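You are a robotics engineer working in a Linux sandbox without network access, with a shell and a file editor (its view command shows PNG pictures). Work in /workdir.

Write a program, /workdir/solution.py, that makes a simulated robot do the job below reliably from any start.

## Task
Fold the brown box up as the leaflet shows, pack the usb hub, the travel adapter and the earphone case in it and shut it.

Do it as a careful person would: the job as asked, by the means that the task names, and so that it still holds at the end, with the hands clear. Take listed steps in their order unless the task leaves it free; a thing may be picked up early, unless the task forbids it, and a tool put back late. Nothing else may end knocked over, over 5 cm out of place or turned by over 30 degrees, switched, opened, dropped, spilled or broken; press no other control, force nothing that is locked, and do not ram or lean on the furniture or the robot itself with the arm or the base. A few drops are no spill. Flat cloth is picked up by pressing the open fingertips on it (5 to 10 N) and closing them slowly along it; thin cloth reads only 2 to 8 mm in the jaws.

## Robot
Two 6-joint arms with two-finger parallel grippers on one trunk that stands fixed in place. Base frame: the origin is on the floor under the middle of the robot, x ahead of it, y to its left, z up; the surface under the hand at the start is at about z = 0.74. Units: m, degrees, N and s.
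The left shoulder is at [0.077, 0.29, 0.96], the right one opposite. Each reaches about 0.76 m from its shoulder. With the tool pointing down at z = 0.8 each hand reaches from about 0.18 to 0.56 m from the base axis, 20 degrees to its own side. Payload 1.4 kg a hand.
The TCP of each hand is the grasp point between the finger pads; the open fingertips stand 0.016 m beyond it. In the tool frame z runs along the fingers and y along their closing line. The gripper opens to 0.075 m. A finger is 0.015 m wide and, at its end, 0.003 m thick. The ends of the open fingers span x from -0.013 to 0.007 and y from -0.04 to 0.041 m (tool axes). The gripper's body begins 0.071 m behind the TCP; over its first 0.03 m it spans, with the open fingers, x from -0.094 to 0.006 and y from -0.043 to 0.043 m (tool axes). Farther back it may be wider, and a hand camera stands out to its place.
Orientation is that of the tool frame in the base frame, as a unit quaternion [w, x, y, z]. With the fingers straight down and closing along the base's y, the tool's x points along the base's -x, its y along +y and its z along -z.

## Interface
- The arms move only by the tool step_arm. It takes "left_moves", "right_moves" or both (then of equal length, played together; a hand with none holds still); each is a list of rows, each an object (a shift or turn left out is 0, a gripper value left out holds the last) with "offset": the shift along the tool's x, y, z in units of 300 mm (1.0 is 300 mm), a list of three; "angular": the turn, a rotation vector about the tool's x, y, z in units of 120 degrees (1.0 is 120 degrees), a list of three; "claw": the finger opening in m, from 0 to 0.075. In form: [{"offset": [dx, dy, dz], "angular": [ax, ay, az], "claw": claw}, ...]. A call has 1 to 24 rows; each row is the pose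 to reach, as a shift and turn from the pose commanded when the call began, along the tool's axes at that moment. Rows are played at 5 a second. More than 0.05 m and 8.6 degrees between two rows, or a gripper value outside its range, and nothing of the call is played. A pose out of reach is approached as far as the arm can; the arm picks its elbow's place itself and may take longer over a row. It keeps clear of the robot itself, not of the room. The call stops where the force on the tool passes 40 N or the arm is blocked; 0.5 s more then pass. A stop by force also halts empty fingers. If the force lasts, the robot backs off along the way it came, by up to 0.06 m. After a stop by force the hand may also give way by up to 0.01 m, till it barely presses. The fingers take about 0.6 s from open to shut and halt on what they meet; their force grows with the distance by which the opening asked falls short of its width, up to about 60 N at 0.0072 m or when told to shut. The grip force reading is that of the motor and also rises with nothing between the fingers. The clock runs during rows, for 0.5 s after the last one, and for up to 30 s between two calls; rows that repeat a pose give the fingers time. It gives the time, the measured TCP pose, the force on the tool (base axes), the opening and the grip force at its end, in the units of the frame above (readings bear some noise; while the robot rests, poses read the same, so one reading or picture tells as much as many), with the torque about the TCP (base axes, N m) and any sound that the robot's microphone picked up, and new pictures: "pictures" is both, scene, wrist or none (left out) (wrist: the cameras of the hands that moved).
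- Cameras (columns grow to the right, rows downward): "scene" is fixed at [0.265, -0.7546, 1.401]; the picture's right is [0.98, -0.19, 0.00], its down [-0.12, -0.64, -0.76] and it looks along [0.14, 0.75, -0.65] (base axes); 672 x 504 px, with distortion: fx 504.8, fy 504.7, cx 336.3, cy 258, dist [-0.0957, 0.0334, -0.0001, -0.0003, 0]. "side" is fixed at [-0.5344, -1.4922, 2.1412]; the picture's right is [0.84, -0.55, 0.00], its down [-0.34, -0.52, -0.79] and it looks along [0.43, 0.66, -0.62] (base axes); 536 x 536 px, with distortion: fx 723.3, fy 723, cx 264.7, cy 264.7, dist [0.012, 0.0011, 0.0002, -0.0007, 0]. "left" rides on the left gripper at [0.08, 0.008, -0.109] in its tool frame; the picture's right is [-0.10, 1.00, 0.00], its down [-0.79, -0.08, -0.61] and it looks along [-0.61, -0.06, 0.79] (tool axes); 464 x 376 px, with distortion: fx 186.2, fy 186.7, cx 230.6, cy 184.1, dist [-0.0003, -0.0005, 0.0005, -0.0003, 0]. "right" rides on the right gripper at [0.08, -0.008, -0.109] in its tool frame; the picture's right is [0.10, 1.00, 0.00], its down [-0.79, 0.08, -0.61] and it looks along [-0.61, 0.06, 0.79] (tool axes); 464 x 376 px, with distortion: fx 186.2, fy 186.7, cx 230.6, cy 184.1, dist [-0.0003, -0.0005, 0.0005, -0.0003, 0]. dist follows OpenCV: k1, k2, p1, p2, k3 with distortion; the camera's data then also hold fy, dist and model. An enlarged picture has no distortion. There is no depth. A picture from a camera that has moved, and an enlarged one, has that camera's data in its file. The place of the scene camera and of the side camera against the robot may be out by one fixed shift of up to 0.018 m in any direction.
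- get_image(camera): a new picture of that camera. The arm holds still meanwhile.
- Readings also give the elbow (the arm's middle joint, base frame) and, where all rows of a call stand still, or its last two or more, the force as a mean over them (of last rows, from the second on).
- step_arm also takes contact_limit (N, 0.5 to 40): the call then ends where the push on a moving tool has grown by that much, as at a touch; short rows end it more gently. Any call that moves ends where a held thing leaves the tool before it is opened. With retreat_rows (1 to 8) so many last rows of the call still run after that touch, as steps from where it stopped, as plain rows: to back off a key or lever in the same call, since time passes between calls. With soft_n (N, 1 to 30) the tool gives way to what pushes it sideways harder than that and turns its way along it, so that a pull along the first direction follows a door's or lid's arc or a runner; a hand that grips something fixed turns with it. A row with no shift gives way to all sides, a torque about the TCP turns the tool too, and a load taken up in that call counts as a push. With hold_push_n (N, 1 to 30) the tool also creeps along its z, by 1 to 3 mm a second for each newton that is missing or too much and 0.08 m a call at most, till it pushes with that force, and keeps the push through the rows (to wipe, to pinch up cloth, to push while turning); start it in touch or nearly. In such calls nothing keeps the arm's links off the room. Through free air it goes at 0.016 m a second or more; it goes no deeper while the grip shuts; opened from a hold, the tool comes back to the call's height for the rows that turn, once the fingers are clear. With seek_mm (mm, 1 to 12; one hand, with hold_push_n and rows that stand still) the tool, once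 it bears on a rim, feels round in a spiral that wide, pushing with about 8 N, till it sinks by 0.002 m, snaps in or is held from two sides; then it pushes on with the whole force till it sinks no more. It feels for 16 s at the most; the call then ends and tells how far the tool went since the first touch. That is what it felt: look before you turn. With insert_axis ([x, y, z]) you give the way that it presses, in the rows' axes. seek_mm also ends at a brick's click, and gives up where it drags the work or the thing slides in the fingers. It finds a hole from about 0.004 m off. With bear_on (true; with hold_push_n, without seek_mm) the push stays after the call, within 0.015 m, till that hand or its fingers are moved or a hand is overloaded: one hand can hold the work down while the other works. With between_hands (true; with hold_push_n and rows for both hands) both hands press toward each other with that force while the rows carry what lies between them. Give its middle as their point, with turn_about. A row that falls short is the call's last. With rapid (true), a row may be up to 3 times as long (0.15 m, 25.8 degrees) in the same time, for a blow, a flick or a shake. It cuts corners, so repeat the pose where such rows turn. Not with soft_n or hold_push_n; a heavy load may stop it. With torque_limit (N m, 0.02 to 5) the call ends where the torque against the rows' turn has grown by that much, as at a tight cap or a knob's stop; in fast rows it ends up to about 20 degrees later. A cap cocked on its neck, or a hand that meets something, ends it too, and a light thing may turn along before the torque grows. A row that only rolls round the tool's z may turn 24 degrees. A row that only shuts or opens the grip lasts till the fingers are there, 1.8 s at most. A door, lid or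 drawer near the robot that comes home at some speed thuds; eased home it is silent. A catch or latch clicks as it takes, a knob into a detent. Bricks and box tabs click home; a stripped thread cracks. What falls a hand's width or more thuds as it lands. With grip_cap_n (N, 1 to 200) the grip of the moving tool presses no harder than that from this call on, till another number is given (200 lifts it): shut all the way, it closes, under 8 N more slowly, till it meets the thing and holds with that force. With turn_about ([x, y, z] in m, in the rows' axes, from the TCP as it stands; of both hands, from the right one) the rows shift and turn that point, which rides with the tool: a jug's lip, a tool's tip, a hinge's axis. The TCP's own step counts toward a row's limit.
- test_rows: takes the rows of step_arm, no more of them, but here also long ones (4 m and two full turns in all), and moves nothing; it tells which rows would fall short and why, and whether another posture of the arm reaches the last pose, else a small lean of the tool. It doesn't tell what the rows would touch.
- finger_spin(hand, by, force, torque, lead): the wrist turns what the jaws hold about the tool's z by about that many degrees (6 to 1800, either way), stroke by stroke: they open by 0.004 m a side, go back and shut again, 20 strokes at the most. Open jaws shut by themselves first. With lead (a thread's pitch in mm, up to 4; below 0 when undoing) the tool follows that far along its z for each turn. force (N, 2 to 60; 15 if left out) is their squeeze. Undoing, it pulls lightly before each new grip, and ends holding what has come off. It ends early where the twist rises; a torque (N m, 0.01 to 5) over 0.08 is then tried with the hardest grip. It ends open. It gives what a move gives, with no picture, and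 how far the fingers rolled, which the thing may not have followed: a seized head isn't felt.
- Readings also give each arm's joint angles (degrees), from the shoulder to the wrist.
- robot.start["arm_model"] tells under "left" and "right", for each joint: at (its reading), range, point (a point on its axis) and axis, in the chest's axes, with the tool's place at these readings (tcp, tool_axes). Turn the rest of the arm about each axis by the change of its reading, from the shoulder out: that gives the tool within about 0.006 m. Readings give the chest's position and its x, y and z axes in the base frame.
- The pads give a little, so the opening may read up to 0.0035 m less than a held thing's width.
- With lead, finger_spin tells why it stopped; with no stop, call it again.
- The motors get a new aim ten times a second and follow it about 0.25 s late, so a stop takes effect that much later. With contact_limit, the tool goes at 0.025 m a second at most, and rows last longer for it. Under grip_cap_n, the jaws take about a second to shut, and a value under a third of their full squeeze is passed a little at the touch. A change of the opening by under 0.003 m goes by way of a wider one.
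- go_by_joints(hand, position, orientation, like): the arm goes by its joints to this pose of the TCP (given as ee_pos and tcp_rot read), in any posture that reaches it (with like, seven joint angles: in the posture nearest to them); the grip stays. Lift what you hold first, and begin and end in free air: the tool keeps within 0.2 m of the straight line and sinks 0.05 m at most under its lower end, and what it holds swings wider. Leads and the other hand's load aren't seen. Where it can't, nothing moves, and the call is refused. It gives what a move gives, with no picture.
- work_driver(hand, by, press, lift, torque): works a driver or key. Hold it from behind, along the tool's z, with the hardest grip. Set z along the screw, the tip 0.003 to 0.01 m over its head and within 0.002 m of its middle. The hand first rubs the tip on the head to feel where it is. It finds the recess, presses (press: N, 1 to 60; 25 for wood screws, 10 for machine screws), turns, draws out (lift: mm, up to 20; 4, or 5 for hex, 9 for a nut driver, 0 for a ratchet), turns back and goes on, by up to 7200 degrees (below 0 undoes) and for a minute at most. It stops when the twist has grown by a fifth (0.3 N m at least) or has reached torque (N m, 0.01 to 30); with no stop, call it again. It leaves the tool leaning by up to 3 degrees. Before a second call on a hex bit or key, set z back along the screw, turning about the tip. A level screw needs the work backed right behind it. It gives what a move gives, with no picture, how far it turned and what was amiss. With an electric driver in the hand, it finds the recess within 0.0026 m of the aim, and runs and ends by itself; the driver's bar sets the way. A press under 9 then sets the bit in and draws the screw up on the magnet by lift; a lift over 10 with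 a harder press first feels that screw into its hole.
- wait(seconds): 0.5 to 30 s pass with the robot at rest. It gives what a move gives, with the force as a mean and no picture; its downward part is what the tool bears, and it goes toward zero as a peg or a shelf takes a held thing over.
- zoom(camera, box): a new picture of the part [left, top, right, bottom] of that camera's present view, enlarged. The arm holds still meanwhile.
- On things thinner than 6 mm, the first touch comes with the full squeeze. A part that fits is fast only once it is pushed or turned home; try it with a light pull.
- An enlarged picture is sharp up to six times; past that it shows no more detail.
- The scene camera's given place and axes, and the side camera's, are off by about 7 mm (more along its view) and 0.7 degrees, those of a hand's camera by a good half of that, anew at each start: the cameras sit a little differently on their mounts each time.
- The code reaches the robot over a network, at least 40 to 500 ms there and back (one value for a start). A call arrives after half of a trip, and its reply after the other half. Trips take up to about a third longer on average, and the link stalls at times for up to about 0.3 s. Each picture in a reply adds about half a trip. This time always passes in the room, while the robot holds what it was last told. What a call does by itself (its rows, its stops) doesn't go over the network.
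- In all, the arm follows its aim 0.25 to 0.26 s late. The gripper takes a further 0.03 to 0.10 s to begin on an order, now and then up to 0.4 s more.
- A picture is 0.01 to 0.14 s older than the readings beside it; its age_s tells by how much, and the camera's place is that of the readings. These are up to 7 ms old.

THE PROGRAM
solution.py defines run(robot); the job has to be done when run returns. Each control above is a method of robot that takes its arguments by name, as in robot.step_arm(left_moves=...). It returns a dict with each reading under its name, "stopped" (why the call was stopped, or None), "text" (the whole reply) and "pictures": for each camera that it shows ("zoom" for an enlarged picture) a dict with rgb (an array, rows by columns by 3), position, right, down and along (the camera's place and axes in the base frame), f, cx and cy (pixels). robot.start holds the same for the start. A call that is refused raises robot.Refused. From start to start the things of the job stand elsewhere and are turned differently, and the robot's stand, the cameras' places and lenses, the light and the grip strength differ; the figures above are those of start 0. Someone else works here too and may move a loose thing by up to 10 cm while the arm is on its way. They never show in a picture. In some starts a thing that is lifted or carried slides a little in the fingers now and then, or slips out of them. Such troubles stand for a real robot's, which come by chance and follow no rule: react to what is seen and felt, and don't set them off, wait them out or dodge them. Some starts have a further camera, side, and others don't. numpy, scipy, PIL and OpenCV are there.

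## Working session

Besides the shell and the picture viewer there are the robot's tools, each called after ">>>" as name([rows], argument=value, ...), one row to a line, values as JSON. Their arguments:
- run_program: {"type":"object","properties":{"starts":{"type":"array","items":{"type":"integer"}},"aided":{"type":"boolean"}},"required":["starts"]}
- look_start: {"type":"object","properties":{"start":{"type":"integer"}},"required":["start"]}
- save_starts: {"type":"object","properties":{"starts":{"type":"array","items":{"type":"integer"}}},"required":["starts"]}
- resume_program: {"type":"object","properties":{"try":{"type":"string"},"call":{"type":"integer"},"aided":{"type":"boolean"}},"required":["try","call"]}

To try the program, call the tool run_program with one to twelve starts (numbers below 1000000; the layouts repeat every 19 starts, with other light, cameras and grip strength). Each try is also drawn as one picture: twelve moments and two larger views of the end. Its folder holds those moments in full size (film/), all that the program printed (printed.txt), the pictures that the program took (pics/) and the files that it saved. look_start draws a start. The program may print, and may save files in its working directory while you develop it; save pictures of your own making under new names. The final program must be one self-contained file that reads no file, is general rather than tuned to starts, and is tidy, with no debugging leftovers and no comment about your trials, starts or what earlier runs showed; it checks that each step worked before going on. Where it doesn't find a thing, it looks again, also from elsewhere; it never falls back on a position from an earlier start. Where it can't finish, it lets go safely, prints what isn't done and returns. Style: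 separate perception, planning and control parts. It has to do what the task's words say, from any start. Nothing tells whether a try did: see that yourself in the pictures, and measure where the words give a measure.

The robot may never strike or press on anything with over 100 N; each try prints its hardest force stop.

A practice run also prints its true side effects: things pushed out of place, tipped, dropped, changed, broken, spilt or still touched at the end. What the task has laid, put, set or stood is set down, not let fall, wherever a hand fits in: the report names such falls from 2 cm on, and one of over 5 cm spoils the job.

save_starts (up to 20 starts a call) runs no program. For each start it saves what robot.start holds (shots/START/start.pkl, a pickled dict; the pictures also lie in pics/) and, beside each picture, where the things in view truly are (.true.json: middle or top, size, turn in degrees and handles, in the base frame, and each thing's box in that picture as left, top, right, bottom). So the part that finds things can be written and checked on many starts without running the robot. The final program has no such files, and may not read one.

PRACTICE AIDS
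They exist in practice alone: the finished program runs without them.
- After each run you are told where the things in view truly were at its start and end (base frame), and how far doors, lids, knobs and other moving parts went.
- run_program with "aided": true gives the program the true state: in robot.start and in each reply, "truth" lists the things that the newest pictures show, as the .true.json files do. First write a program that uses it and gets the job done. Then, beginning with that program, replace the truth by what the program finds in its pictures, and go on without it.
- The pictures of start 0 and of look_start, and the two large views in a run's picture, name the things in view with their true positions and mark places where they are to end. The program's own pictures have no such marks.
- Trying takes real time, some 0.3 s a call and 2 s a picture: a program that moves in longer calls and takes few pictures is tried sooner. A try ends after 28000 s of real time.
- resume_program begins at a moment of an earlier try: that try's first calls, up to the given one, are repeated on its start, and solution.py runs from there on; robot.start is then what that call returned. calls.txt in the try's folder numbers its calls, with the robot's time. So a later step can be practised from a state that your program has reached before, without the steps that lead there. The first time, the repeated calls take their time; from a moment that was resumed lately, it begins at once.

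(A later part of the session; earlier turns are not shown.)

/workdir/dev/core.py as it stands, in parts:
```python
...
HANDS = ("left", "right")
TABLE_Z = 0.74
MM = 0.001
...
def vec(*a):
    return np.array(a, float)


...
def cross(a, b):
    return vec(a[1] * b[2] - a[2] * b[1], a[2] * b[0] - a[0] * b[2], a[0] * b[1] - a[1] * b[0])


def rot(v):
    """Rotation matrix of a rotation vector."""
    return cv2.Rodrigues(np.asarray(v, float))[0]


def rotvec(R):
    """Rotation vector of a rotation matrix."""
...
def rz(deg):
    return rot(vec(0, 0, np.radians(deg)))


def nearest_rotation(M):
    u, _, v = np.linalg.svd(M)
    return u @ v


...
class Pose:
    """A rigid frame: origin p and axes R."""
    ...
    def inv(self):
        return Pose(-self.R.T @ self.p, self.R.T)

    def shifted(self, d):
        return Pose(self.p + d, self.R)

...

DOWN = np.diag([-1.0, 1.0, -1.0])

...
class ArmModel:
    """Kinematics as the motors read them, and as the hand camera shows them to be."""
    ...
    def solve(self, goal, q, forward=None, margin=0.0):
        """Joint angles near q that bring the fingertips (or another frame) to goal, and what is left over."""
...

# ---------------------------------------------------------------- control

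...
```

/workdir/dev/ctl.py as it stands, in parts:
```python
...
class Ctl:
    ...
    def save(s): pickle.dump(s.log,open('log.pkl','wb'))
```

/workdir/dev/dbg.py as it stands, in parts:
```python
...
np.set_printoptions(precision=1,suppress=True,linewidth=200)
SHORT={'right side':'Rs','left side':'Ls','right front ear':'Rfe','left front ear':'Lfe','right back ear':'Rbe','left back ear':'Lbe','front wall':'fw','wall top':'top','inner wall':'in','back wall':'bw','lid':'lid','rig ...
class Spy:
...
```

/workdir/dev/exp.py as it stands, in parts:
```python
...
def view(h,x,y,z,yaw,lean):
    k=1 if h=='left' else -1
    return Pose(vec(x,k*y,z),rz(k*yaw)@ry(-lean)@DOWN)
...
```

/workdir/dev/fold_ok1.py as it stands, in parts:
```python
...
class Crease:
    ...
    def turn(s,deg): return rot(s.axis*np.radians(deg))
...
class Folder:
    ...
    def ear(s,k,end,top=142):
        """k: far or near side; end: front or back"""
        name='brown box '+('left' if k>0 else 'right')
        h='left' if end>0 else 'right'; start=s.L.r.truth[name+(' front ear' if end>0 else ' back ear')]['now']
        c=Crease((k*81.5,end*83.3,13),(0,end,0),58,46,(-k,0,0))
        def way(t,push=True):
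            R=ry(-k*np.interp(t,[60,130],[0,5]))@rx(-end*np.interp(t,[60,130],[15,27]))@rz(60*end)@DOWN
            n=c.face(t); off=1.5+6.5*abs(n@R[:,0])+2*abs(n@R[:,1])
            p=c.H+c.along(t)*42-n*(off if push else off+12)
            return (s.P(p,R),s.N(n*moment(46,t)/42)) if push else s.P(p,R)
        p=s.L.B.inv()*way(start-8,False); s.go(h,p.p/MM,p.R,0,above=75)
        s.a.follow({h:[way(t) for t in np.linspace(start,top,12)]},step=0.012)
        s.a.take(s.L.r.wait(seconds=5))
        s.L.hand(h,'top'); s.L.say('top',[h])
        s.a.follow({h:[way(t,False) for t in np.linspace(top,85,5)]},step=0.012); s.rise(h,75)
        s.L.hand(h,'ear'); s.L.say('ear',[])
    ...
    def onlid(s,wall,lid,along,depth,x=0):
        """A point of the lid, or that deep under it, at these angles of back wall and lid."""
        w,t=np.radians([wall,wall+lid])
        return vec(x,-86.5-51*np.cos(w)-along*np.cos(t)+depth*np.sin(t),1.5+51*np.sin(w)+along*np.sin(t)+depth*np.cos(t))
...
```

```bash
mkdir -p /workdir/src && cd /workdir/src && python - <<'E'
s=open('/workdir/dev/core.py').read()
i=s.index('# ---------------------------------------------------------------- control')
open('a_geo.py','w').write(s[:i].rstrip()+'\n')
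open('e_arms.py','w').write(s[i:])
E
cat > b_things.py <<'E'
# ---------------------------------------------------------------- models of the things

def prism(outline, height):
    """Corners (m) of an outline (mm) at the bottom and at that height."""
    return np.array([[(x, y, z) for x, y in outline] for z in (0, height)]) * MM


def both_halves(half):
    return half + [(-x, y) for x, y in half[::-1]]


class Panel:
    """A piece of the blank. Box frame (mm): from the middle of the floor, X to the far side, Y to the front wall."""

    def __init__(self, parent, hinge, out, outline):
        self.parent, self.hinge, self.axis = parent, vec(*hinge, 1.5) * MM, cross(vec(*out, 0), UP)
        self.corners = prism(outline, 3).reshape(-1, 3)
        points, ways = [], []
        for a, b in zip(np.array(outline), np.roll(outline, -1, 0)):
            length = np.linalg.norm(b - a)
            for s in np.linspace(3, length - 3, int(length / 5)) if length > 10 else []:
                points.append(a + (b - a) * s / length)
                ways.append(np.r_[(b - a) / length, 0])
        self.rim, self.ways = prism(points, 3), np.array(ways)


def blank_panels():
    panels = {
        "floor": Panel(None, (0, 0), (1, 0), both_halves([(81.5, 86.6), (81.5, -86.5)])),
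        "front wall": Panel("floor", (0, 86.6), (0, 1), both_halves([(82.3, 137.8), (82.3, 86.6)])),
        "wall top": Panel("front wall", (0, 137.8), (0, 1), both_halves([(78.1, 144.5), (78.5, 137.8)])),
        "inner wall": Panel("wall top", (0, 144.5), (0, 1), both_halves([(75.3, 192.3), (78.1, 144.5)])),
        "back wall": Panel("floor", (0, -86.5), (0, -1), both_halves([(81, -86.5), (81, -137.4)])),
        "lid": Panel("back wall", (0, -137.4), (0, -1), both_halves([(77.2, -137.4), (77.2, -300.7)])),
        "flap": Panel("lid", (0, -300.7), (0, -1), both_halves([(71.1, -300.7), (60, -340.8)]))}
    for k, end in END.items():
        for name, parent, hinge, out, outline in [
                ("side", "floor", (81.5, 0), (1, 0), [(81.5, 83.3), (131.5, 83.3), (131.5, -83.3), (81.5, -83.3)]),
                ("front ear", end + " side", (0, 83.3), (0, 1),
                 [(84.3, 83.3), (84.3, 142.2), (120, 142.2), (129.7, 122.4), (129.7, 83.3)]),
                ("back ear", end + " side", (0, -83.3), (0, -1),
                 [(129.7, -83.3), (129.7, -120.5), (119.7, -140.6), (84, -140.6), (84, -83.3)]),
                ("wing", "lid", (77.2, 0), (1, 0),
                 [(77.2, -143), (84.6, -144.6), (94.1, -150.7), (103.4, -160.9), (111.6, -174.4), (118.8, -189.8),
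                  (118.8, -275.6), (77.2, -290.7)]),
                ("tab", "inner wall", (0, 0), (0, 1), [(27.3, 192.3), (29, 195.2), (60, 195.2), (61.5, 192.3)])]:
            panels[end + " " + name] = Panel(parent, vec(*hinge) * (k, 1), vec(*out) * (k, 1),
                                             np.array(outline) * (k, 1))
    return panels


END = {-1: "near", 1: "far"}
PANELS = blank_panels()
CREASES = [name for name in PANELS if name != "floor" and "tab" not in name]


def on_table(x, y, yaw):
    return Pose(vec(x, y, TABLE_Z), rz(yaw))


class Box:
    """What is known of the box: x, y, turn and the angle of each crease (degrees), with their covariance."""

    def __init__(self, x, y, yaw):
        self.state = np.r_[x, y, yaw, np.zeros(len(CREASES))]
        self.cov = np.diag(np.r_[1e-8, 1e-8, 1e-4, np.full(len(CREASES), 0.1)])

    @property
    def frame(self):
        return on_table(*self.state[:3])

    def angle(self, crease):
        return self.state[3 + CREASES.index(crease)]

    def doubt(self, crease):
        i = 3 + CREASES.index(crease)
        return np.sqrt(self.cov[i, i])

    def expect(self, crease, angle, doubt):
        i = 3 + CREASES.index(crease)
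        self.cov[i], self.cov[:, i] = 0, 0
        self.state[i], self.cov[i, i] = angle, doubt ** 2

    def loosen(self, shift, turn):
        self.cov[:3, :3] += np.diag([shift, shift, turn]) ** 2

    def poses(self, state=None):
        """For each panel, what takes its points from the flat blank to where they are."""
        state = self.state if state is None else state
        angles, poses = dict(zip(CREASES, np.radians(state[3:]))), {None: on_table(*state[:3])}
        for name, panel in PANELS.items():
            R = rot(panel.axis * angles.get(name, 0))
            poses[name] = poses[panel.parent] * Pose(panel.hinge - R @ panel.hinge, R)
        return poses

    def solids(self, state=None):
        poses = self.poses(state)
        return [poses[name](panel.corners) for name, panel in PANELS.items()]


class Item:
    """A thing to pack: a block (mm) of one colour, that lies at x, y and a turn."""

    def __init__(self, name, colour, size, rounding):
        self.name, self.colour, self.size, self.rounding = name, colour, vec(*size), rounding
        self.state, self.foot = None, 0.0

    @property
    def frame(self):
        return on_table(*self.state).shifted(self.foot * UP)

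    def solids(self, state=None):
        (a, b), r = self.size[:2] / 2, self.rounding
        outline = both_halves([(a - r, b), (a, b - r), (a, r - b), (a - r, -b)])
        frame = on_table(*(self.state if state is None else state)).shifted(self.foot * UP)
        return [frame(prism(outline, self.size[2]).reshape(-1, 3))]


ITEMS = [("usb hub", "grey", (95, 32, 18), 1), ("travel adapter", "orange", (52, 40, 28), 4),
         ("earphone case", "green", (62, 44, 24), 6)]
E
cat > c_see.py <<'E'
# ---------------------------------------------------------------- perception

def finger_solids(opening):
    """The gripper's fingers and body as convex lumps in the tool frame."""
    finger = [(x, opening * 500 + y, z) for x, ys, z in [(8, (0, 3), 17), (-8, (0, 3), 17), (10, (0, 27), -39),
                                                         (-102, (0, 18), -39), (12, (0, 27), -62)] for y in ys]
    body = [(x, y, z) for x, wide, z in [(14, 50, -56), (-102, 50, -56), (14, 76, -70), (28, 76, -100), (35, 35, -140),
                                         (-60, 76, -100)] for y in (-wide, wide)]
    return [np.array(finger) * MM, np.array(finger) * (1, -1, 1) * MM, np.array(body) * MM]


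class Picture:
    """A picture of a hand camera, sorted by colour. The gripper's grey and the table's blue give the white."""

    def __init__(self, shot, hand, joints, opening, model):
        self.hand, self.joints, self.model = hand, joints, model
        self.focal, self.centre = vec(shot["f"], shot.get("fy", shot["f"])), vec(shot["cx"], shot["cy"])
        lens = np.array([[self.focal[0], 0, self.centre[0]], [0, self.focal[1], self.centre[1]], [0, 0, 1]])
        self.rgb = cv2.undistort(shot["rgb"], lens, np.array(shot.get("dist", np.zeros(5)), float))
        self.shape = self.rgb.shape[:2]
        self.clear = cv2.erode(1 - self.draw(finger_solids(opening), model.mount), np.ones((9, 9)), borderValue=0) > 0
        soft = np.log(cv2.GaussianBlur(self.rgb.astype(np.float32), (0, 0), 1.0) + 2)
        warm, green = soft[..., 0] - soft[..., 2], soft[..., 1] - (soft[..., 0] + soft[..., 2]) / 2
        lit = self.clear & (soft.mean(-1) > np.log(15))
        u, v = self.centre.astype(int)
        grey = np.median(warm[v + 115:v + 180, u - 35:u + 35])
        blue = lit & (warm < grey - 0.2)
        if blue.sum() < 2000:
            warm, green = warm - grey + 0.35, green - 0.07
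        else:
            warm, green = warm - np.median(warm[blue]), green - np.median(green[blue])
        plain = lit & (np.abs(green) < 0.16)
        self.masks = {"table": plain & (warm < 0.17), "grey": plain & (warm >= 0.17) & (warm < 0.53),
                      "card": plain & (warm >= 0.53) & (warm < 1.2), "orange": lit & (warm > 1.25) & (green < 0.1),
                      "green": lit & (green > 0.22) & (warm < 0.6)}

    @property
    def camera(self):
        return self.model.camera(self.joints)

    def pixels(self, points, camera):
        local = (points - camera.p) @ camera.R
        return local[..., :2] / np.maximum(local[..., 2:], 1e-3) * self.focal + self.centre

    def ground(self, pixels, height=0.0):
        """Where the rays through these pixels meet the level at that height over the table."""
        camera = self.camera
        rays = np.c_[(np.atleast_2d(pixels) - self.centre) / self.focal, np.ones(len(np.atleast_2d(pixels)))] @ camera.R.T
        return camera.p + rays * ((TABLE_Z + height - camera.p[2]) / np.minimum(rays[:, 2], -1e-3))[:, None]

    def draw(self, solids, camera, scale=1.0):
        """The silhouette of convex solids."""
        mask = np.zeros([int(n * scale) for n in self.shape], np.uint8)
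        for solid in solids:
            depth = (solid - camera.p) @ camera.R[:, 2] - 0.02
            if depth.max() <= 0:
                continue
            if depth.min() <= 0:
                a, b, da, db = solid[depth > 0, None], solid[depth <= 0], depth[depth > 0, None], depth[depth <= 0]
                solid = np.vstack([a[:, 0], (a + (b - a) * (da / (da - db))[..., None]).reshape(-1, 3)])
            corners = np.round(((self.pixels(solid, camera) + 0.5) * scale - 0.5) * 8).astype(np.int32)
            cv2.fillConvexPoly(mask, cv2.convexHull(corners), 1, shift=3)
        return mask

    def votes(self, colour, against, scale):
        """For each pixel, what speaks for and against its belonging to a thing of that colour."""
        votes = self.masks[colour].astype(np.float32) - sum(self.masks[c] for c in against).astype(np.float32)
        return cv2.resize(votes, [int(n * scale) for n in self.shape[::-1]], interpolation=cv2.INTER_AREA) / scale ** 2


def sample(image, pixels):
    pixels = np.clip(pixels, -1e4, 1e4).astype(np.float32)
    return cv2.remap(image, pixels[..., 0], pixels[..., 1], cv2.INTER_LINEAR)


def climb(score, start, steps, least):
    """Pattern search for the best score; each step is halved till it is below its least."""
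    best, value, steps = np.array(start, float), score(start), np.array(steps, float)
    for _ in range(40):
        moving = np.flatnonzero(steps >= least)
        if not len(moving):
            break
        before = value
        for i in moving:
            for sign in (1, -1):
                trial = best.copy()
                trial[i] += sign * steps[i]
                got = score(trial)
                if got > value:
                    best, value = trial, got
                    break
        if value == before:
            steps /= 2
    return best, value


def overlap(thing, pictures, colour, against, scale):
    """A function that tells how well the thing, in a given state, covers its colour in these pictures."""
    views = [(p, p.camera, p.votes(colour, against, scale)) for p in pictures]

    def score(state):
        solids = thing.solids(state)
        return sum(float(np.vdot(votes, p.draw(solids, camera, scale))) for p, camera, votes in views)
    return score


def search_box(box, pictures, reach, turn):
    """Put the box where its silhouette matches best, within that shift and turn of its present place."""
    score = overlap(box, pictures, "card", ["table", "grey"], 0.25)
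    shifts, flat = np.arange(-reach, reach + 1e-6, 0.05), np.zeros(len(CREASES))
    seeds = [box.state + np.r_[x, y, yaw, flat] for x in shifts[np.abs(shifts) < 0.13] for y in shifts
             for yaw in np.arange(-turn, turn + 1, 20)]
    tops = sorted(seeds, key=score)[-3:]
    box.state = max((climb(score, s, np.r_[0.02, 0.02, 8, flat], np.r_[0.002, 0.002, 0.8, flat + 1]) for s in tops),
                    key=lambda found: found[1])[0]


def card_outline(picture, poses, camera):
    """Points of the panels' rims that lie on the silhouette: place, way out in the picture and panel."""
    rims = np.concatenate([poses[n](p.rim) for n, p in PANELS.items()], 1)
    ways = np.concatenate([p.ways @ poses[n].R.T for n, p in PANELS.items()])
    owner = np.concatenate([np.full(len(p.ways), i) for i, p in enumerate(PANELS.values())])
    mask = picture.draw([poses[n](p.corners) for n, p in PANELS.items()], camera, 3)
    at = picture.pixels(rims, camera)
    along = picture.pixels(rims[0] + ways * MM, camera) - at[0]
    length = np.linalg.norm(along, axis=1)
    usable = (length > 0.2) & ((rims[0] - camera.p) @ camera.R[:, 2] > 0.04)
    found, rows = [], np.arange(len(ways))
    for sign in (1, -1):
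        out = sign * along[:, ::-1] * (1, -1) / (length[:, None] + 1e-9)
        face = (((at[1] - at[0]) * out).sum(1) > 0).astype(int)
        beyond = at[face, rows][:, None] + out[:, None] * vec(0.9, 2.5, 4.5)[:, None]
        keep = usable & ~sample(mask, beyond * 3 + 1).any(1) & sample(picture.clear.view(np.uint8), beyond).all(1)
        found.append((rims[face, rows][keep], out[keep], owner[keep]))
    return [np.concatenate(part) for part in zip(*found)]


def card_edges(picture, at, out, radius):
    """How far along each way out the card gives way to the table (pixels), and whether it does."""
    steps, side = np.arange(-radius - 4, radius + 4.1, 0.5), 8
    line = at[:, None] + out[:, None] * steps[:, None]
    card, table = (sample(picture.masks[c].astype(np.float32), line) for c in ("card", "table"))
    colour = sample(cv2.GaussianBlur(picture.rgb.astype(np.float32), (0, 0), 0.6), line)
    warm = np.log((colour[..., 0] + 2) / (colour[..., 2] + 2))
    fits = (card[:, :-2 * side] > 0.5) & (table[:, 2 * side:] > 0.5)
    drop = (warm[:, side - 2:-side - 2] - warm[:, side + 2:2 - side]) * (1 - 0.4 * np.abs(steps[side:-side]) / radius)
    first = np.where(fits, drop, 0).argmax(1)
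    rows = np.arange(len(at))
    run = colour[rows[:, None], first[:, None] + np.arange(2 * side + 1)]
    inner = run[:, :3].sum(1)
    blue = run[..., 2] - run[..., 0] * (inner[:, 2:] + 1) / (inner[:, :1] + 1)
    share = np.clip(blue / np.maximum(blue[:, -4:].mean(1, keepdims=True), 1), -0.2, 1.2)
    return steps[first + 2 * side] + 0.25 - 0.5 * share.sum(1), fits[rows, first] & (drop[rows, first] > 0.12)


def fit_box(box, picture, camera, camera_doubt, radii):
    """Fit the box's state and the camera to the card's edges.

    Gives the state, the camera, their joint covariance, the edges that agree and their share of those expected."""
    state, n = box.state.copy(), len(box.state)
    prior = np.zeros((n + 6, n + 6))
    prior[:n, :n], prior[n:, n:] = np.linalg.inv(box.cov), np.diag(np.repeat(camera_doubt, 3) ** -2.0)
    moved, first, information, agree, share = np.zeros(n + 6), camera, prior, 0, 0.0
    for radius in radii:
        poses = box.poses(state)
        points, out, owner = card_outline(picture, poses, camera)
        if len(points) < 10:
            break
        at = picture.pixels(points, camera)
        miss, ok = card_edges(picture, at, out, radius)
        pull = np.stack([((picture.pixels(points + 1e-5 * e, camera) - at) * out).sum(1) / 1e-5 for e in np.eye(3)], 1)
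        J = np.zeros((len(points), n + 6))
        J[:, :2], J[:, 2] = pull[:, :2], np.radians(np.cross(points - poses[None].p, pull)[:, 2])
        for i, name in enumerate(PANELS):
            mine = owner == i
            while mine.any() and name:
                panel = PANELS[name]
                if name in CREASES:
                    torque = np.cross(points[mine] - poses[name](panel.hinge), pull[mine])
                    J[mine, 3 + CREASES.index(name)] = np.radians(torque @ (poses[name].R @ panel.axis))
                name = panel.parent
        J[:, n:n + 3], J[:, n + 3:] = -pull, -np.cross(points - camera.p, pull)
        step = np.zeros(n + 6)
        for _ in range(4):
            weight = ok / (1 + ((miss - J @ step) / max(0.6, radius / 4)) ** 2) / max(1.0, radius / 3) ** 2
            information = prior + J.T @ (J * weight[:, None])
            step = np.linalg.solve(information, J.T @ (weight * miss) - prior @ moved)
        moved += step
        state, camera = box.state + moved[:n], Pose(first.p + moved[n:n + 3], rot(moved[n + 3:]) @ first.R)
        agree = int((ok & (np.abs(miss - J @ step) < 1.2)).sum())
        share = agree / len(points)
    return state, camera, np.linalg.inv(information), agree, share
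E
cat > build.py <<'E'
import glob,sys
parts=[open(f).read().rstrip()+'\n' for f in sorted(glob.glob('/workdir/src/[a-z]_*.py'))]
open(sys.argv[1] if len(sys.argv)>1 else '/workdir/dev/sol.py','w').write('\n\n'.join(parts))
E
sed -i 's/^DOWN = np.diag(\[-1.0, 1.0, -1.0\])/UP = vec(0, 0, 1)\nDOWN = np.diag([-1.0, 1.0, -1.0])/' a_geo.py; python build.py
cat > ../dev/vz.py <<'E'
from sol import *
import pickle,glob,time
from PIL import Image
np.set_printoptions(precision=2,suppress=True,linewidth=200)
def load(st):
    S,L,T=pickle.load(open(sorted(glob.glob(f'/workdir/runs/08[56]_start{st}/survey.pkl'))[-1],'rb'))
    M={h:ArmModel(S['arm_model'][h],vec(0,0,.96)) for h in HANDS}
    for h in HANDS:
        l=[l for l in L if l['hand']==h][0]; p=l['pic']
        M[h].mount=l['read'].inv()*Pose(p['position'],nearest_rotation(np.c_[p['right'],p['down'],p['along']]))
    return M,[Picture(l['pic'],l['hand'],l['q'],l['width'],M[l['hand']]) for l in L],T
def bright(p): return (np.clip(p.rgb/max(90,np.percentile(p.rgb,98)),0,1)**.75*255).astype(np.uint8)
def classes(p):
    im=np.zeros(p.shape+(3,),np.uint8); im[p.clear]=(70,0,70)
    for k,c in dict(table=(60,110,200),grey=(170,170,170),card=(190,150,90),orange=(255,80,0),green=(0,220,0)).items(): im[p.masks[k]]=c
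    return im
def outline(p,things,camera=None,k=1,im=None):
    im=cv2.resize(bright(p),None,fx=k,fy=k,interpolation=cv2.INTER_CUBIC) if im is None else im
    for t in things:
        m=p.draw(t.solids(),camera or p.camera,k); im[(m>0)&(cv2.erode(m,np.ones((3,3)))==0)]=(255,0,0)
    return im
def sheet(ims,c=4,w=None,name='m'):
    if w: ims=[cv2.resize(i,(w,w*i.shape[0]//i.shape[1]),interpolation=cv2.INTER_AREA) for i in ims]
    ims=ims+[ims[0]*0]*(-len(ims)%c); Image.fromarray(np.vstack([np.hstack(ims[i:i+c]) for i in range(0,len(ims),c)])).save(f'/workdir/pics/{name}.png')
E
cd ../dev; cat > t.py <<'E'
from vz import *
ims=[]
for st,ks in ((16,(0,9)),(3,(0,7)),(12,(1,4)),(9,(1,6))):
    M,P,T=load(st)
    for k in ks:
        b=bright(P[k]); b[P[k].clear&~(cv2.erode(P[k].clear.view(np.uint8),np.ones((3,3)))>0)]=(255,0,0); ims+=[b,classes(P[k])]
sheet(ims,4,400)
E
python t.py
```

```text
(no output)
```

View /workdir/pics/m.png

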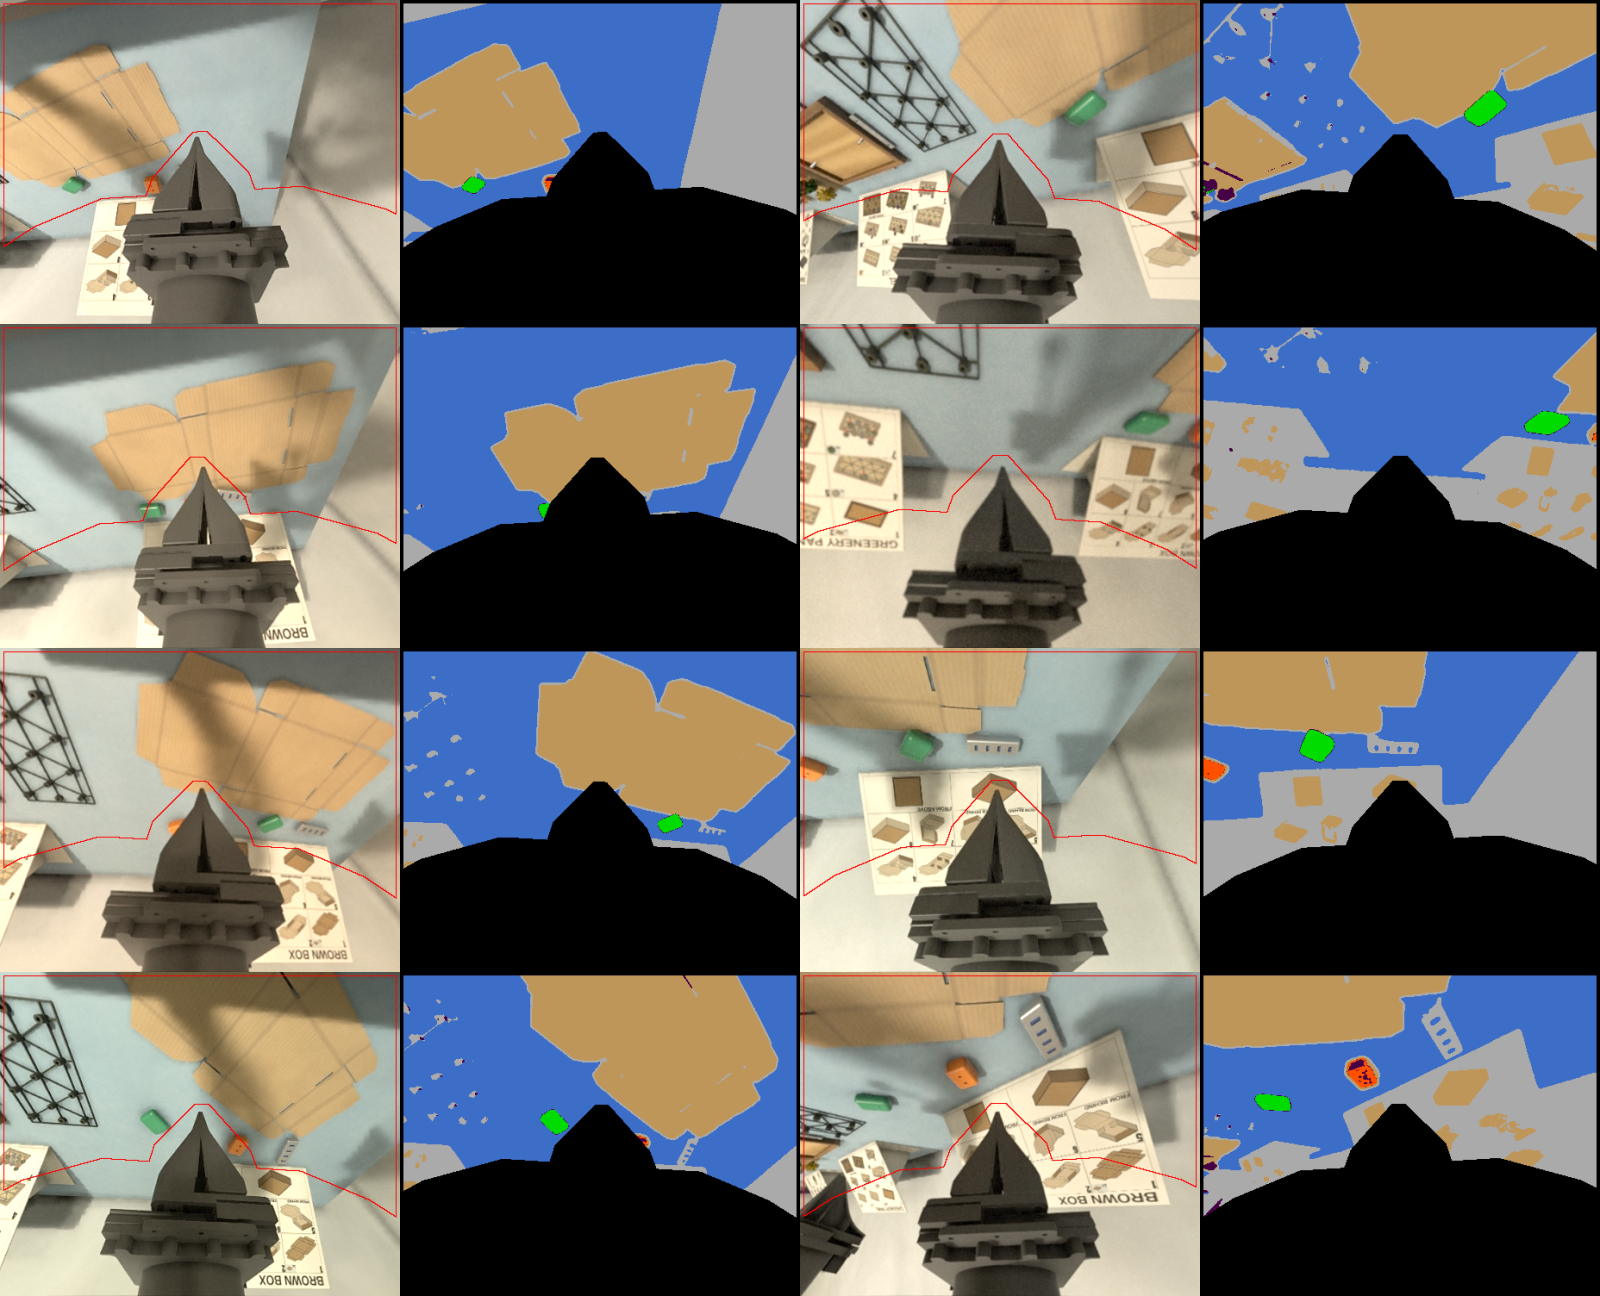

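```bash
cd /workdir/src && python - <<'E'
s=open('c_see.py').read()
s=s.replace('''    body = [(x, y, z) for x, wide, z in [(14, 50, -56), (-102, 50, -56), (14, 76, -70), (28, 76, -100), (35, 35, -140),
                                         (-60, 76, -100)] for y in (-wide, wide)]''','''    body = [(x, y, z) for x, wide, z in [(-5, 60, -50), (-102, 60, -50), (-5, 60, -90), (30, 25, -130)]
            for y in (-wide, wide)]''')
s=s.replace('"orange": lit & (warm > 1.25) & (green < 0.1),','"orange": lit & (warm > 1.25),')
s=s.replace('''        self.masks = {"table": plain & (warm < 0.17), "grey"''','''        light = cv2.GaussianBlur(self.rgb.mean(-1, dtype=np.float32), (0, 0), 0.7)
        self.lines = light < 0.72 * cv2.morphologyEx(light, cv2.MORPH_CLOSE, np.ones((9, 9)))
        self.masks = {"table": plain & (warm < 0.17), "grey"''')
s+='''

def sight_blank(picture, guess, lost):
    """Where the camera is against the flat blank, with the weights of that; None if the blank isn't made out."""
    box = Box(*guess)
    search_box(box, [picture], 0.3 if lost else 0, 40 if lost else 0)
    _, camera, cov, agree, share = fit_box(box, picture, picture.camera, (0.02, 0.1), (16, 12, 8, 5, 3, 2, 2))
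    if agree < 40 or share < 0.5:
        return None
    turn = np.kron(np.eye(2), box.frame.R.T)
    cov = 0.16 * turn @ cov[-6:, -6:] @ turn.T + np.diag(np.repeat([0.0003, 0.001], 3) ** 2)
    return box.frame.inv() * camera, np.linalg.cholesky(np.linalg.inv(cov)).T, box.state[:3]


class Calibration:
    """Learns the errors of both arms from their cameras' sights of the flat blank."""

    def __init__(self, models):
        self.models, self.sights, self.places = models, [], []

    def misfit(self, sight, errors, place):
        hand, joints, seen, weights, _ = sight
        camera = on_table(*place).inv() * self.models[hand].camera(joints, errors)
        return weights @ np.r_[seen.p - camera.p, rotvec(seen.R @ camera.R.T)]

    def solve(self, rounds):
        n = len(ArmModel.PRIOR)
        scale = np.r_[ArmModel.PRIOR, ArmModel.PRIOR, np.tile([1, 1, 100], len(self.places))]
        for _ in range(rounds):
            x = np.concatenate([self.models[h].errors for h in HANDS] + self.places)
            A = np.diag(1 / scale ** 2)
            b = -A @ np.where(np.arange(len(x)) < 2 * n, x, 0)
            misses = [self.misfit(s, self.models[s[0]].errors, self.places[s[4]]) for s in self.sights]
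            usual = max(12.0, 2 * np.median([m @ m for m in misses]))
            for sight, miss in zip(self.sights, misses):
                mine = np.r_[HANDS.index(sight[0]) * n + np.arange(n), 2 * n + 3 * sight[4] + np.arange(3)]
                J = np.stack([(self.misfit(sight, *np.split(x[mine] + 1e-6 * e, [n])) - miss) / 1e-6
                              for e in np.eye(n + 3)], 1)
                trust = 1 / (1 + miss @ miss / usual) if len(self.sights) > 6 and rounds > 2 else 1
                A[np.ix_(mine, mine)] += trust * J.T @ J
                b[mine] -= trust * J.T @ miss
            x += np.linalg.solve(A, b)
            self.models["left"].errors, self.models["right"].errors = x[:n], x[n:2 * n]
            self.places = list(x[2 * n:].reshape(-1, 3))

    def learn(self, pictures, guess=None):
        """Add pictures of the blank lying at one place. Gives that place, if both hands have seen it."""
        epoch, seen = len(self.places), {h: 0 for h in HANDS}
        for picture in sorted(pictures, key=lambda p: -p.masks["card"].sum()):
            hand, known = picture.hand, len(self.places) > epoch
            lost = guess is None and not seen[hand]
            found = sight_blank(picture, self.places[epoch] if known else (0.37, 0.05, 0) if lost else guess, lost)
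            if found:
                self.places += [] if known else [found[2]]
                self.sights.append((hand, picture.joints, *found[:2], epoch))
                seen[hand] += 1
                if seen[hand] < 3 and not epoch:
                    self.solve(2)
        if not any(seen.values()):
            return None
        self.solve(4)
        return self.places[epoch] if all(seen.values()) else None
'''
open('c_see.py','w').write(s)
E
python build.py; cd ../dev; cat > t.py <<'E'
from vz import *
ims=[]
for st in (1,3,4,9,12,14,16,17):
    t=time.time(); M,P,T=load(st); C=Calibration(M); pl=C.learn(P); b=T['brown box']
    print(st,'%.1fs'%(time.time()-t),(pl[:2]-b['centre'][:2])*1000,'%.1f'%(pl[2]-(b['yaw']%360-180)),' '.join('%s%.0f'%(s[0][0],(C.misfit(s,M[s[0]].errors,pl)**2).sum()) for s in C.sights), [round(float(((M[h].errors/M[h].PRIOR)**2).sum())) for h in HANDS])
    pickle.dump((M,pl),open(f'/tmp/cal{st}.pkl','wb'))
    if st==3: sheet([outline(p,[Box(*pl)]) for p in P],5,380)
E
python t.py
```

```text
1 2.0s [-7.28  5.93] -0.2 r2 r9 r7 r4 r4 l9 r7 r6 l10 l5 l11 l6 l17 [8, 11]
3 1.9s [-5.12  4.02] 0.9 l0 l3 l4 l1 l8 l3 l30 r1 r2 r2 r3 r2 [10, 5]
4 1.8s [-8.65  5.94] 1.2 l5 l6 r8 r9 l1 l6 r11 r4 r4 r5 l1 r13 l1 l2 [7, 11]
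9 1.7s [-0.53  1.33] -0.4 l2 r5 r2 r1 l3 l4 l2 r2 l1 r1 l18 [5, 7]
12 1.8s [-2.42 -0.31] -0.1 l5 r12 r4 r5 l1 l16 l1 l11 r3 l8 r8 l1 r6 [9, 6]
14 1.8s [-8.59 -0.25] 0.4 r15 l2 r2 l6 r6 l1 r2 r8 r7 l1 l5 l2 r20 l12 [6, 7]
16 1.9s [-10.61  -2.37] -0.7 r6 r10 r14 r10 r1 r5 l16 r4 l21 l2 l2 l8 l6 [10, 6]
17 1.7s [ 9.41 -6.38] -0.8 l9 l1 r8 r2 l4 l9 l1 l3 r7 r27 l4 r1 r5 [15, 10]
```

```bash
cd /workdir/src && cat >> c_see.py <<'E'


def find_item(item, pictures, floor, near=None):
    """Fit the item to the patches of its colour; floor(x, y) tells what it stands on. True if it is there."""
    against = [c for c in ("table", "card", "grey", "orange", "green") if c != item.colour]
    seeds = []
    for picture in pictures:
        patches = cv2.morphologyEx(picture.filled(item.colour), cv2.MORPH_OPEN, np.ones((5, 5)))
        count, _, stats, middles = cv2.connectedComponentsWithStats(patches)
        for area, middle in zip(stats[1:, cv2.CC_STAT_AREA], middles[1:]):
            spot = picture.ground(middle, item.size[2] * MM * 0.7)[0]
            size = area * (np.linalg.norm(spot - picture.camera.p) / picture.focal[0] / MM) ** 2
            if (0.3 < size / item.size[0] / item.size[1] < 7 and 0.15 < spot[0] < 0.72 and abs(spot[1]) < 0.58
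                    and (near is None or np.linalg.norm(spot[:2] - near[:2]) < 0.16)
                    and all(np.linalg.norm(spot[:2] - s) > 0.025 for s in seeds)):
                seeds.append(spot[:2])
    score, found = overlap(item, pictures, item.colour, against, 0.5), []
    for seed in seeds:
        item.foot = floor(*seed)
        state = max((np.r_[seed, yaw] for yaw in range(0, 180, 30)), key=score)
        state = climb(score, state, (0.008, 0.008, 12), (0.003, 0.003, 4))[0]
        found.append((likeness(item, state, pictures), state))
    if not found or max(f[0] for f in found) < 0.55:
        return False
    state = max(found, key=lambda f: f[0])[1]
    item.foot = floor(*state[:2])
    item.state = climb(overlap(item, pictures, item.colour, against, 1), state, (0.002, 0.002, 3), (0.0004, 0.0004, 0.7))[0]
    return True


def likeness(item, state, pictures):
    """The share of the item's colour within its silhouette, less that round about it."""
    inside, around = np.zeros(2), np.zeros(2)
    for picture in pictures:
        body, mine = picture.draw(item.solids(state), picture.camera), picture.filled(item.colour) > 0
        width = 2 * int(np.sqrt(body.sum()) / 6) + 5
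        ring = cv2.dilate(body, np.ones((width, width))) > cv2.dilate(body, np.ones((3, 3)))
        for total, part in ((inside, (body > 0) & picture.clear), (around, ring & picture.clear)):
            total += (part & mine).sum(), part.sum()
    return inside[0] / (inside[1] + 30) - around[0] / (around[1] + 1)


class TableMap:
    """Where the table is bare, as a grid over x and y."""

    CELL, CORNER, SHAPE = 0.005, vec(0.1, -0.7), (150, 280)

    def __init__(self):
        self.points = np.dstack([np.indices(self.SHAPE).transpose(1, 2, 0) * self.CELL + self.CORNER,
                                 np.full(self.SHAPE, TABLE_Z)])
        self.bare, self.other = np.zeros(self.SHAPE), np.zeros(self.SHAPE)

    def add(self, picture, things):
        """Count in a picture. What the known things cover in it tells nothing; the places under them are bare."""
        camera = picture.camera
        covered = cv2.dilate(picture.draw([s for t in things for s in t.solids()], camera), np.ones((9, 9))) > 0
        table = picture.masks["table"] & ~(cv2.dilate(picture.lines.view(np.uint8), np.ones((3, 3))) > 0)
        at, rays = picture.pixels(self.points, camera), self.points - camera.p
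        weight = (rays @ camera.R[:, 2] > 0.03) * np.abs(rays[..., 2]) / np.linalg.norm(rays, axis=-1) ** 3
        self.bare += weight * sample((table & ~covered).astype(np.float32), at)
        self.other += weight * sample((picture.clear & ~table & ~covered).astype(np.float32), at)

    def cells(self, points):
        index = np.round((np.asarray(points)[..., :2] - self.CORNER) / self.CELL).astype(int)
        return tuple(np.moveaxis(np.clip(index, 0, np.array(self.SHAPE) - 1), -1, 0))

    def cover(self, solids):
        mask = np.zeros(self.SHAPE, np.uint8)
        for solid in solids:
            corners = np.round((solid[:, 1::-1] - self.CORNER[::-1]) / self.CELL * 8).astype(np.int32)
            cv2.fillConvexPoly(mask, cv2.convexHull(corners), 1, shift=3)
        return mask

    def finish(self, things):
        under = cv2.dilate(self.cover([s for t in things for s in t.solids()]), np.ones((9, 9))) > 0
        self.free = np.where(self.bare + self.other > 0.5, self.bare > 0.6 * self.other, under)
E
python - <<'E'
s=open('c_see.py').read()
s=s.replace('''    def votes(self, colour, against, scale):
        """For each pixel, what speaks for and against its belonging to a thing of that colour."""
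        votes = self.masks[colour].astype(np.float32) - sum(self.masks[c] for c in against).astype(np.float32)
''','''    def filled(self, colour):
        """The patches of a colour without thin fringes and without small holes."""
        if colour not in self.patches:
            mask = self.masks[colour].view(np.uint8)
            if colour == "grey":
                card = cv2.morphologyEx(self.masks["card"].view(np.uint8), cv2.MORPH_OPEN, np.ones((3, 3)))
                mask = mask & (1 - cv2.dilate(card, np.ones((3, 3))))
            mask = cv2.morphologyEx(mask, cv2.MORPH_OPEN, np.ones((2, 2)), anchor=(0, 0))
            self.patches[colour] = cv2.morphologyEx(mask, cv2.MORPH_CLOSE, np.ones((7, 7)))
        return self.patches[colour]

    def votes(self, colour, against, scale):
        """For each pixel, what speaks for and against its belonging to a thing of that colour."""
        votes = np.where(self.masks[colour], 1, -sum(self.masks[c] for c in against).astype(np.float32))
''').replace("self.hand, self.joints, self.model = hand, joints, model","self.hand, self.joints, self.model, self.patches = hand, joints, model, {}")
s=s.replace("            mask = cv2.morphologyEx(mask, cv2.MORPH_OPEN, np.ones((2, 2)), anchor=(0, 0))\n","")
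open('c_see.py','w').write(s)
E
python build.py; cd ../dev; cat > t.py <<'E'
from vz import *
c=pickle.load(open('calib.pkl','rb'))
for k in c: print(k,c[k][0][6:9]*1000,np.degrees(c[k][0][9:12]))
ims=[]
for st in (1,3,4,9,12,14,16,17):
    M,P,T=load(st); M2,pl=pickle.load(open(f'/tmp/cal{st}.pkl','rb')); t=time.time()
    for h in HANDS: M[h].errors=M2[h].errors
    b=T['brown box']; G=on_table(*b['centre'][:2],b['yaw']-180)*on_table(*pl).inv(); box=Box(*pl); o=f'{st} '; its=[]
    mp=TableMap(); cov=mp.cover(box.solids())
    for spec in ITEMS:
        it=Item(*spec); ok=find_item(it,P,lambda x,y:0.003*cov[mp.cells([x,y])]); tr=T[it.name]
        if ok: its.append(it); o+=f"| {(G(it.frame.p)-tr['centre'])[:2]*1000} {(it.state[2]+b['yaw']-pl[2]-tr['yaw']+90)%180-90:.0f} L{likeness(it,it.state,P):.2f} "
        else: o+='| none'
    for p in P: mp.add(p,[box]+its)
    mp.finish([box]+its); print(o,'%.1fs'%(time.time()-t))
    im=np.zeros(mp.SHAPE+(3,),np.uint8); im[mp.bare+mp.other>.5]=(90,0,0); im[mp.free]=(60,110,200); im[cov>0]=(190,150,90); im[mp.cover([s for i in its for s in i.solids()])>0]=(255,255,0)
    im[::20,::2]//=2; im[::2,::20]//=2
    ims.append(cv2.resize(im[::-1,::-1],None,fx=2,fy=2,interpolation=0))
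sheet(ims,3)
E
python t.py
```

```text
(0, 'left') [ 5.91 -1.69 -4.62] [ 0.34 -0.57 -0.2 ]
(0, 'right') [10.88  2.15 -3.15] [ 0.21 -1.39  0.23]
(4, 'left') [31.25 -0.98 -7.89] [ 0.03 -0.36 -0.49]
(4, 'right') [-13.35   1.92  -0.34] [-0.12 -1.21 -0.21]
1 | [144.75 -27.61] -22 L0.66 | [3.03 3.48] -72 L0.65 | [ 6.25 -0.76] -9 L0.69  0.5s
3 | [-3.23  2.13] 1 L0.59 | [-2.25 -0.59] 11 L0.71 | [-1.43 -2.07] 7 L0.73  0.5s
4 | [ 83.84 120.65] 6 L0.60 | [ 5.45 -3.06] 85 L0.65 | [-0.57  2.1 ] 12 L0.72  0.5s
9 | none| [ 0.19 -1.5 ] -8 L0.71 | [-0.99  0.1 ] 5 L0.76  0.4s
12 | [ 4.17 -1.15] -12 L0.59 | [-1.47  0.22] 5 L0.69 | [-2.49  0.81] 1 L0.74  0.5s
14 | [-0.02  0.15] -3 L0.69 | [ 1.66 -3.16] 57 L0.66 | [-1.1   0.71] 8 L0.77  0.4s
16 | [ 4.88 -1.28] -5 L0.56 | [-0.98 -0.78] -14 L0.71 | [0.87 0.18] 1 L0.75  0.5s
17 | [-402.33 -443.47] 72 L0.55 | [1.12 0.83] 3 L0.69 | [-2.35  1.41] 7 L0.72  0.7s
```

View /workdir/pics/m.png

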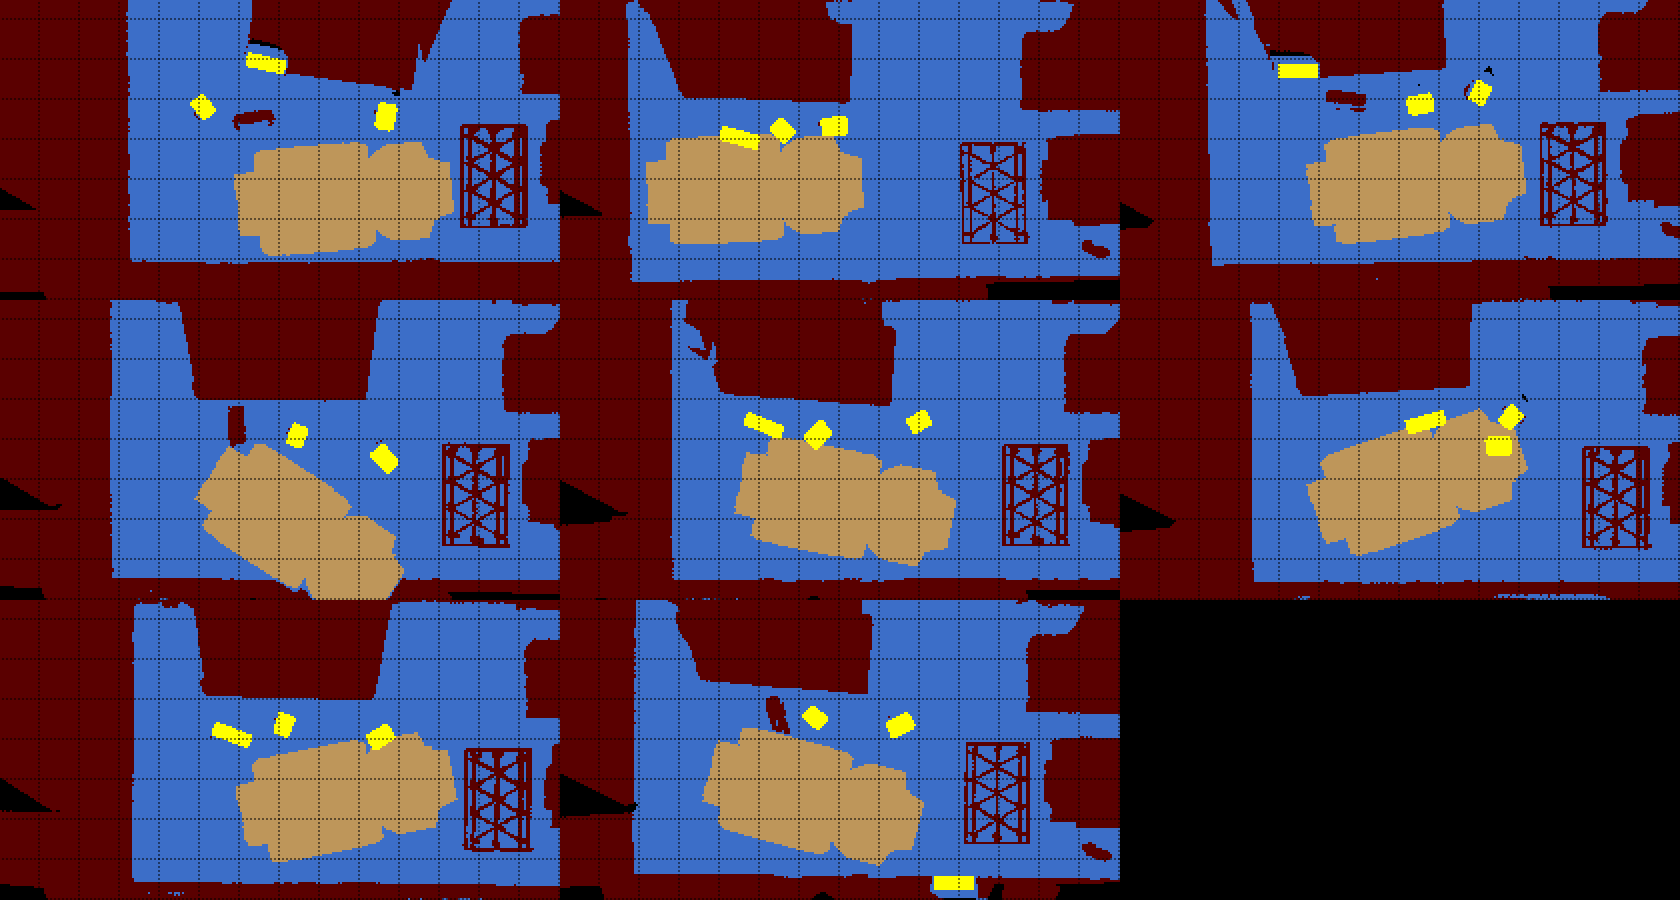

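```bash
cd /workdir/dev; cat >> vz.py <<'E'
def loadcal(st):
    M,P,T=load(st); M2,pl=pickle.load(open(f'/tmp/cal{st}.pkl','rb'))
    for h in HANDS: M[h].errors=M2[h].errors
    b=T['brown box']; G=on_table(*pl)*on_table(*b['centre'][:2],b['yaw']-180).inv(); its=[]
    for spec in ITEMS:
        it=Item(*spec); tr=T[it.name]; c=G(tr['centre']); it.state=np.r_[c[:2],tr['yaw']+pl[2]-b['yaw']+180]; it.foot=tr['centre'][2]-TABLE_Z-it.size[2]/2000; its.append(it)
    return M,P,Box(*pl),its
E
cat > t.py <<'E'
from vz import *
ims=[]
for st,i in ((1,0),(4,0),(9,0),(17,0),(4,1),(14,1),(4,2)):
    M,P,box,its=loadcal(st); it=its[i]
    Q=sorted(P,key=lambda p:-(p.draw(it.solids(),p.camera)&p.clear).sum())
    for p in (Q[0],Q[1],Q[3]):
        u,v=np.clip(p.pixels(it.frame(vec(0,0,.01)),p.camera).astype(int),(45,33),(419,340))
        ims+=[outline(p,[it],k=3)[3*v-99:3*v+99,3*u-135:3*u+135],outline(p,[it],k=3,im=cv2.resize(classes(p),None,fx=3,fy=3,interpolation=0))[3*v-99:3*v+99,3*u-135:3*u+135]]
sheet(ims,6)
E
python t.py
```

```text
/workdir/dev/t.py:5: RuntimeWarning: overflow encountered in scalar negative
  Q=sorted(P,key=lambda p:-(p.draw(it.solids(),p.camera)&p.clear).sum())
```

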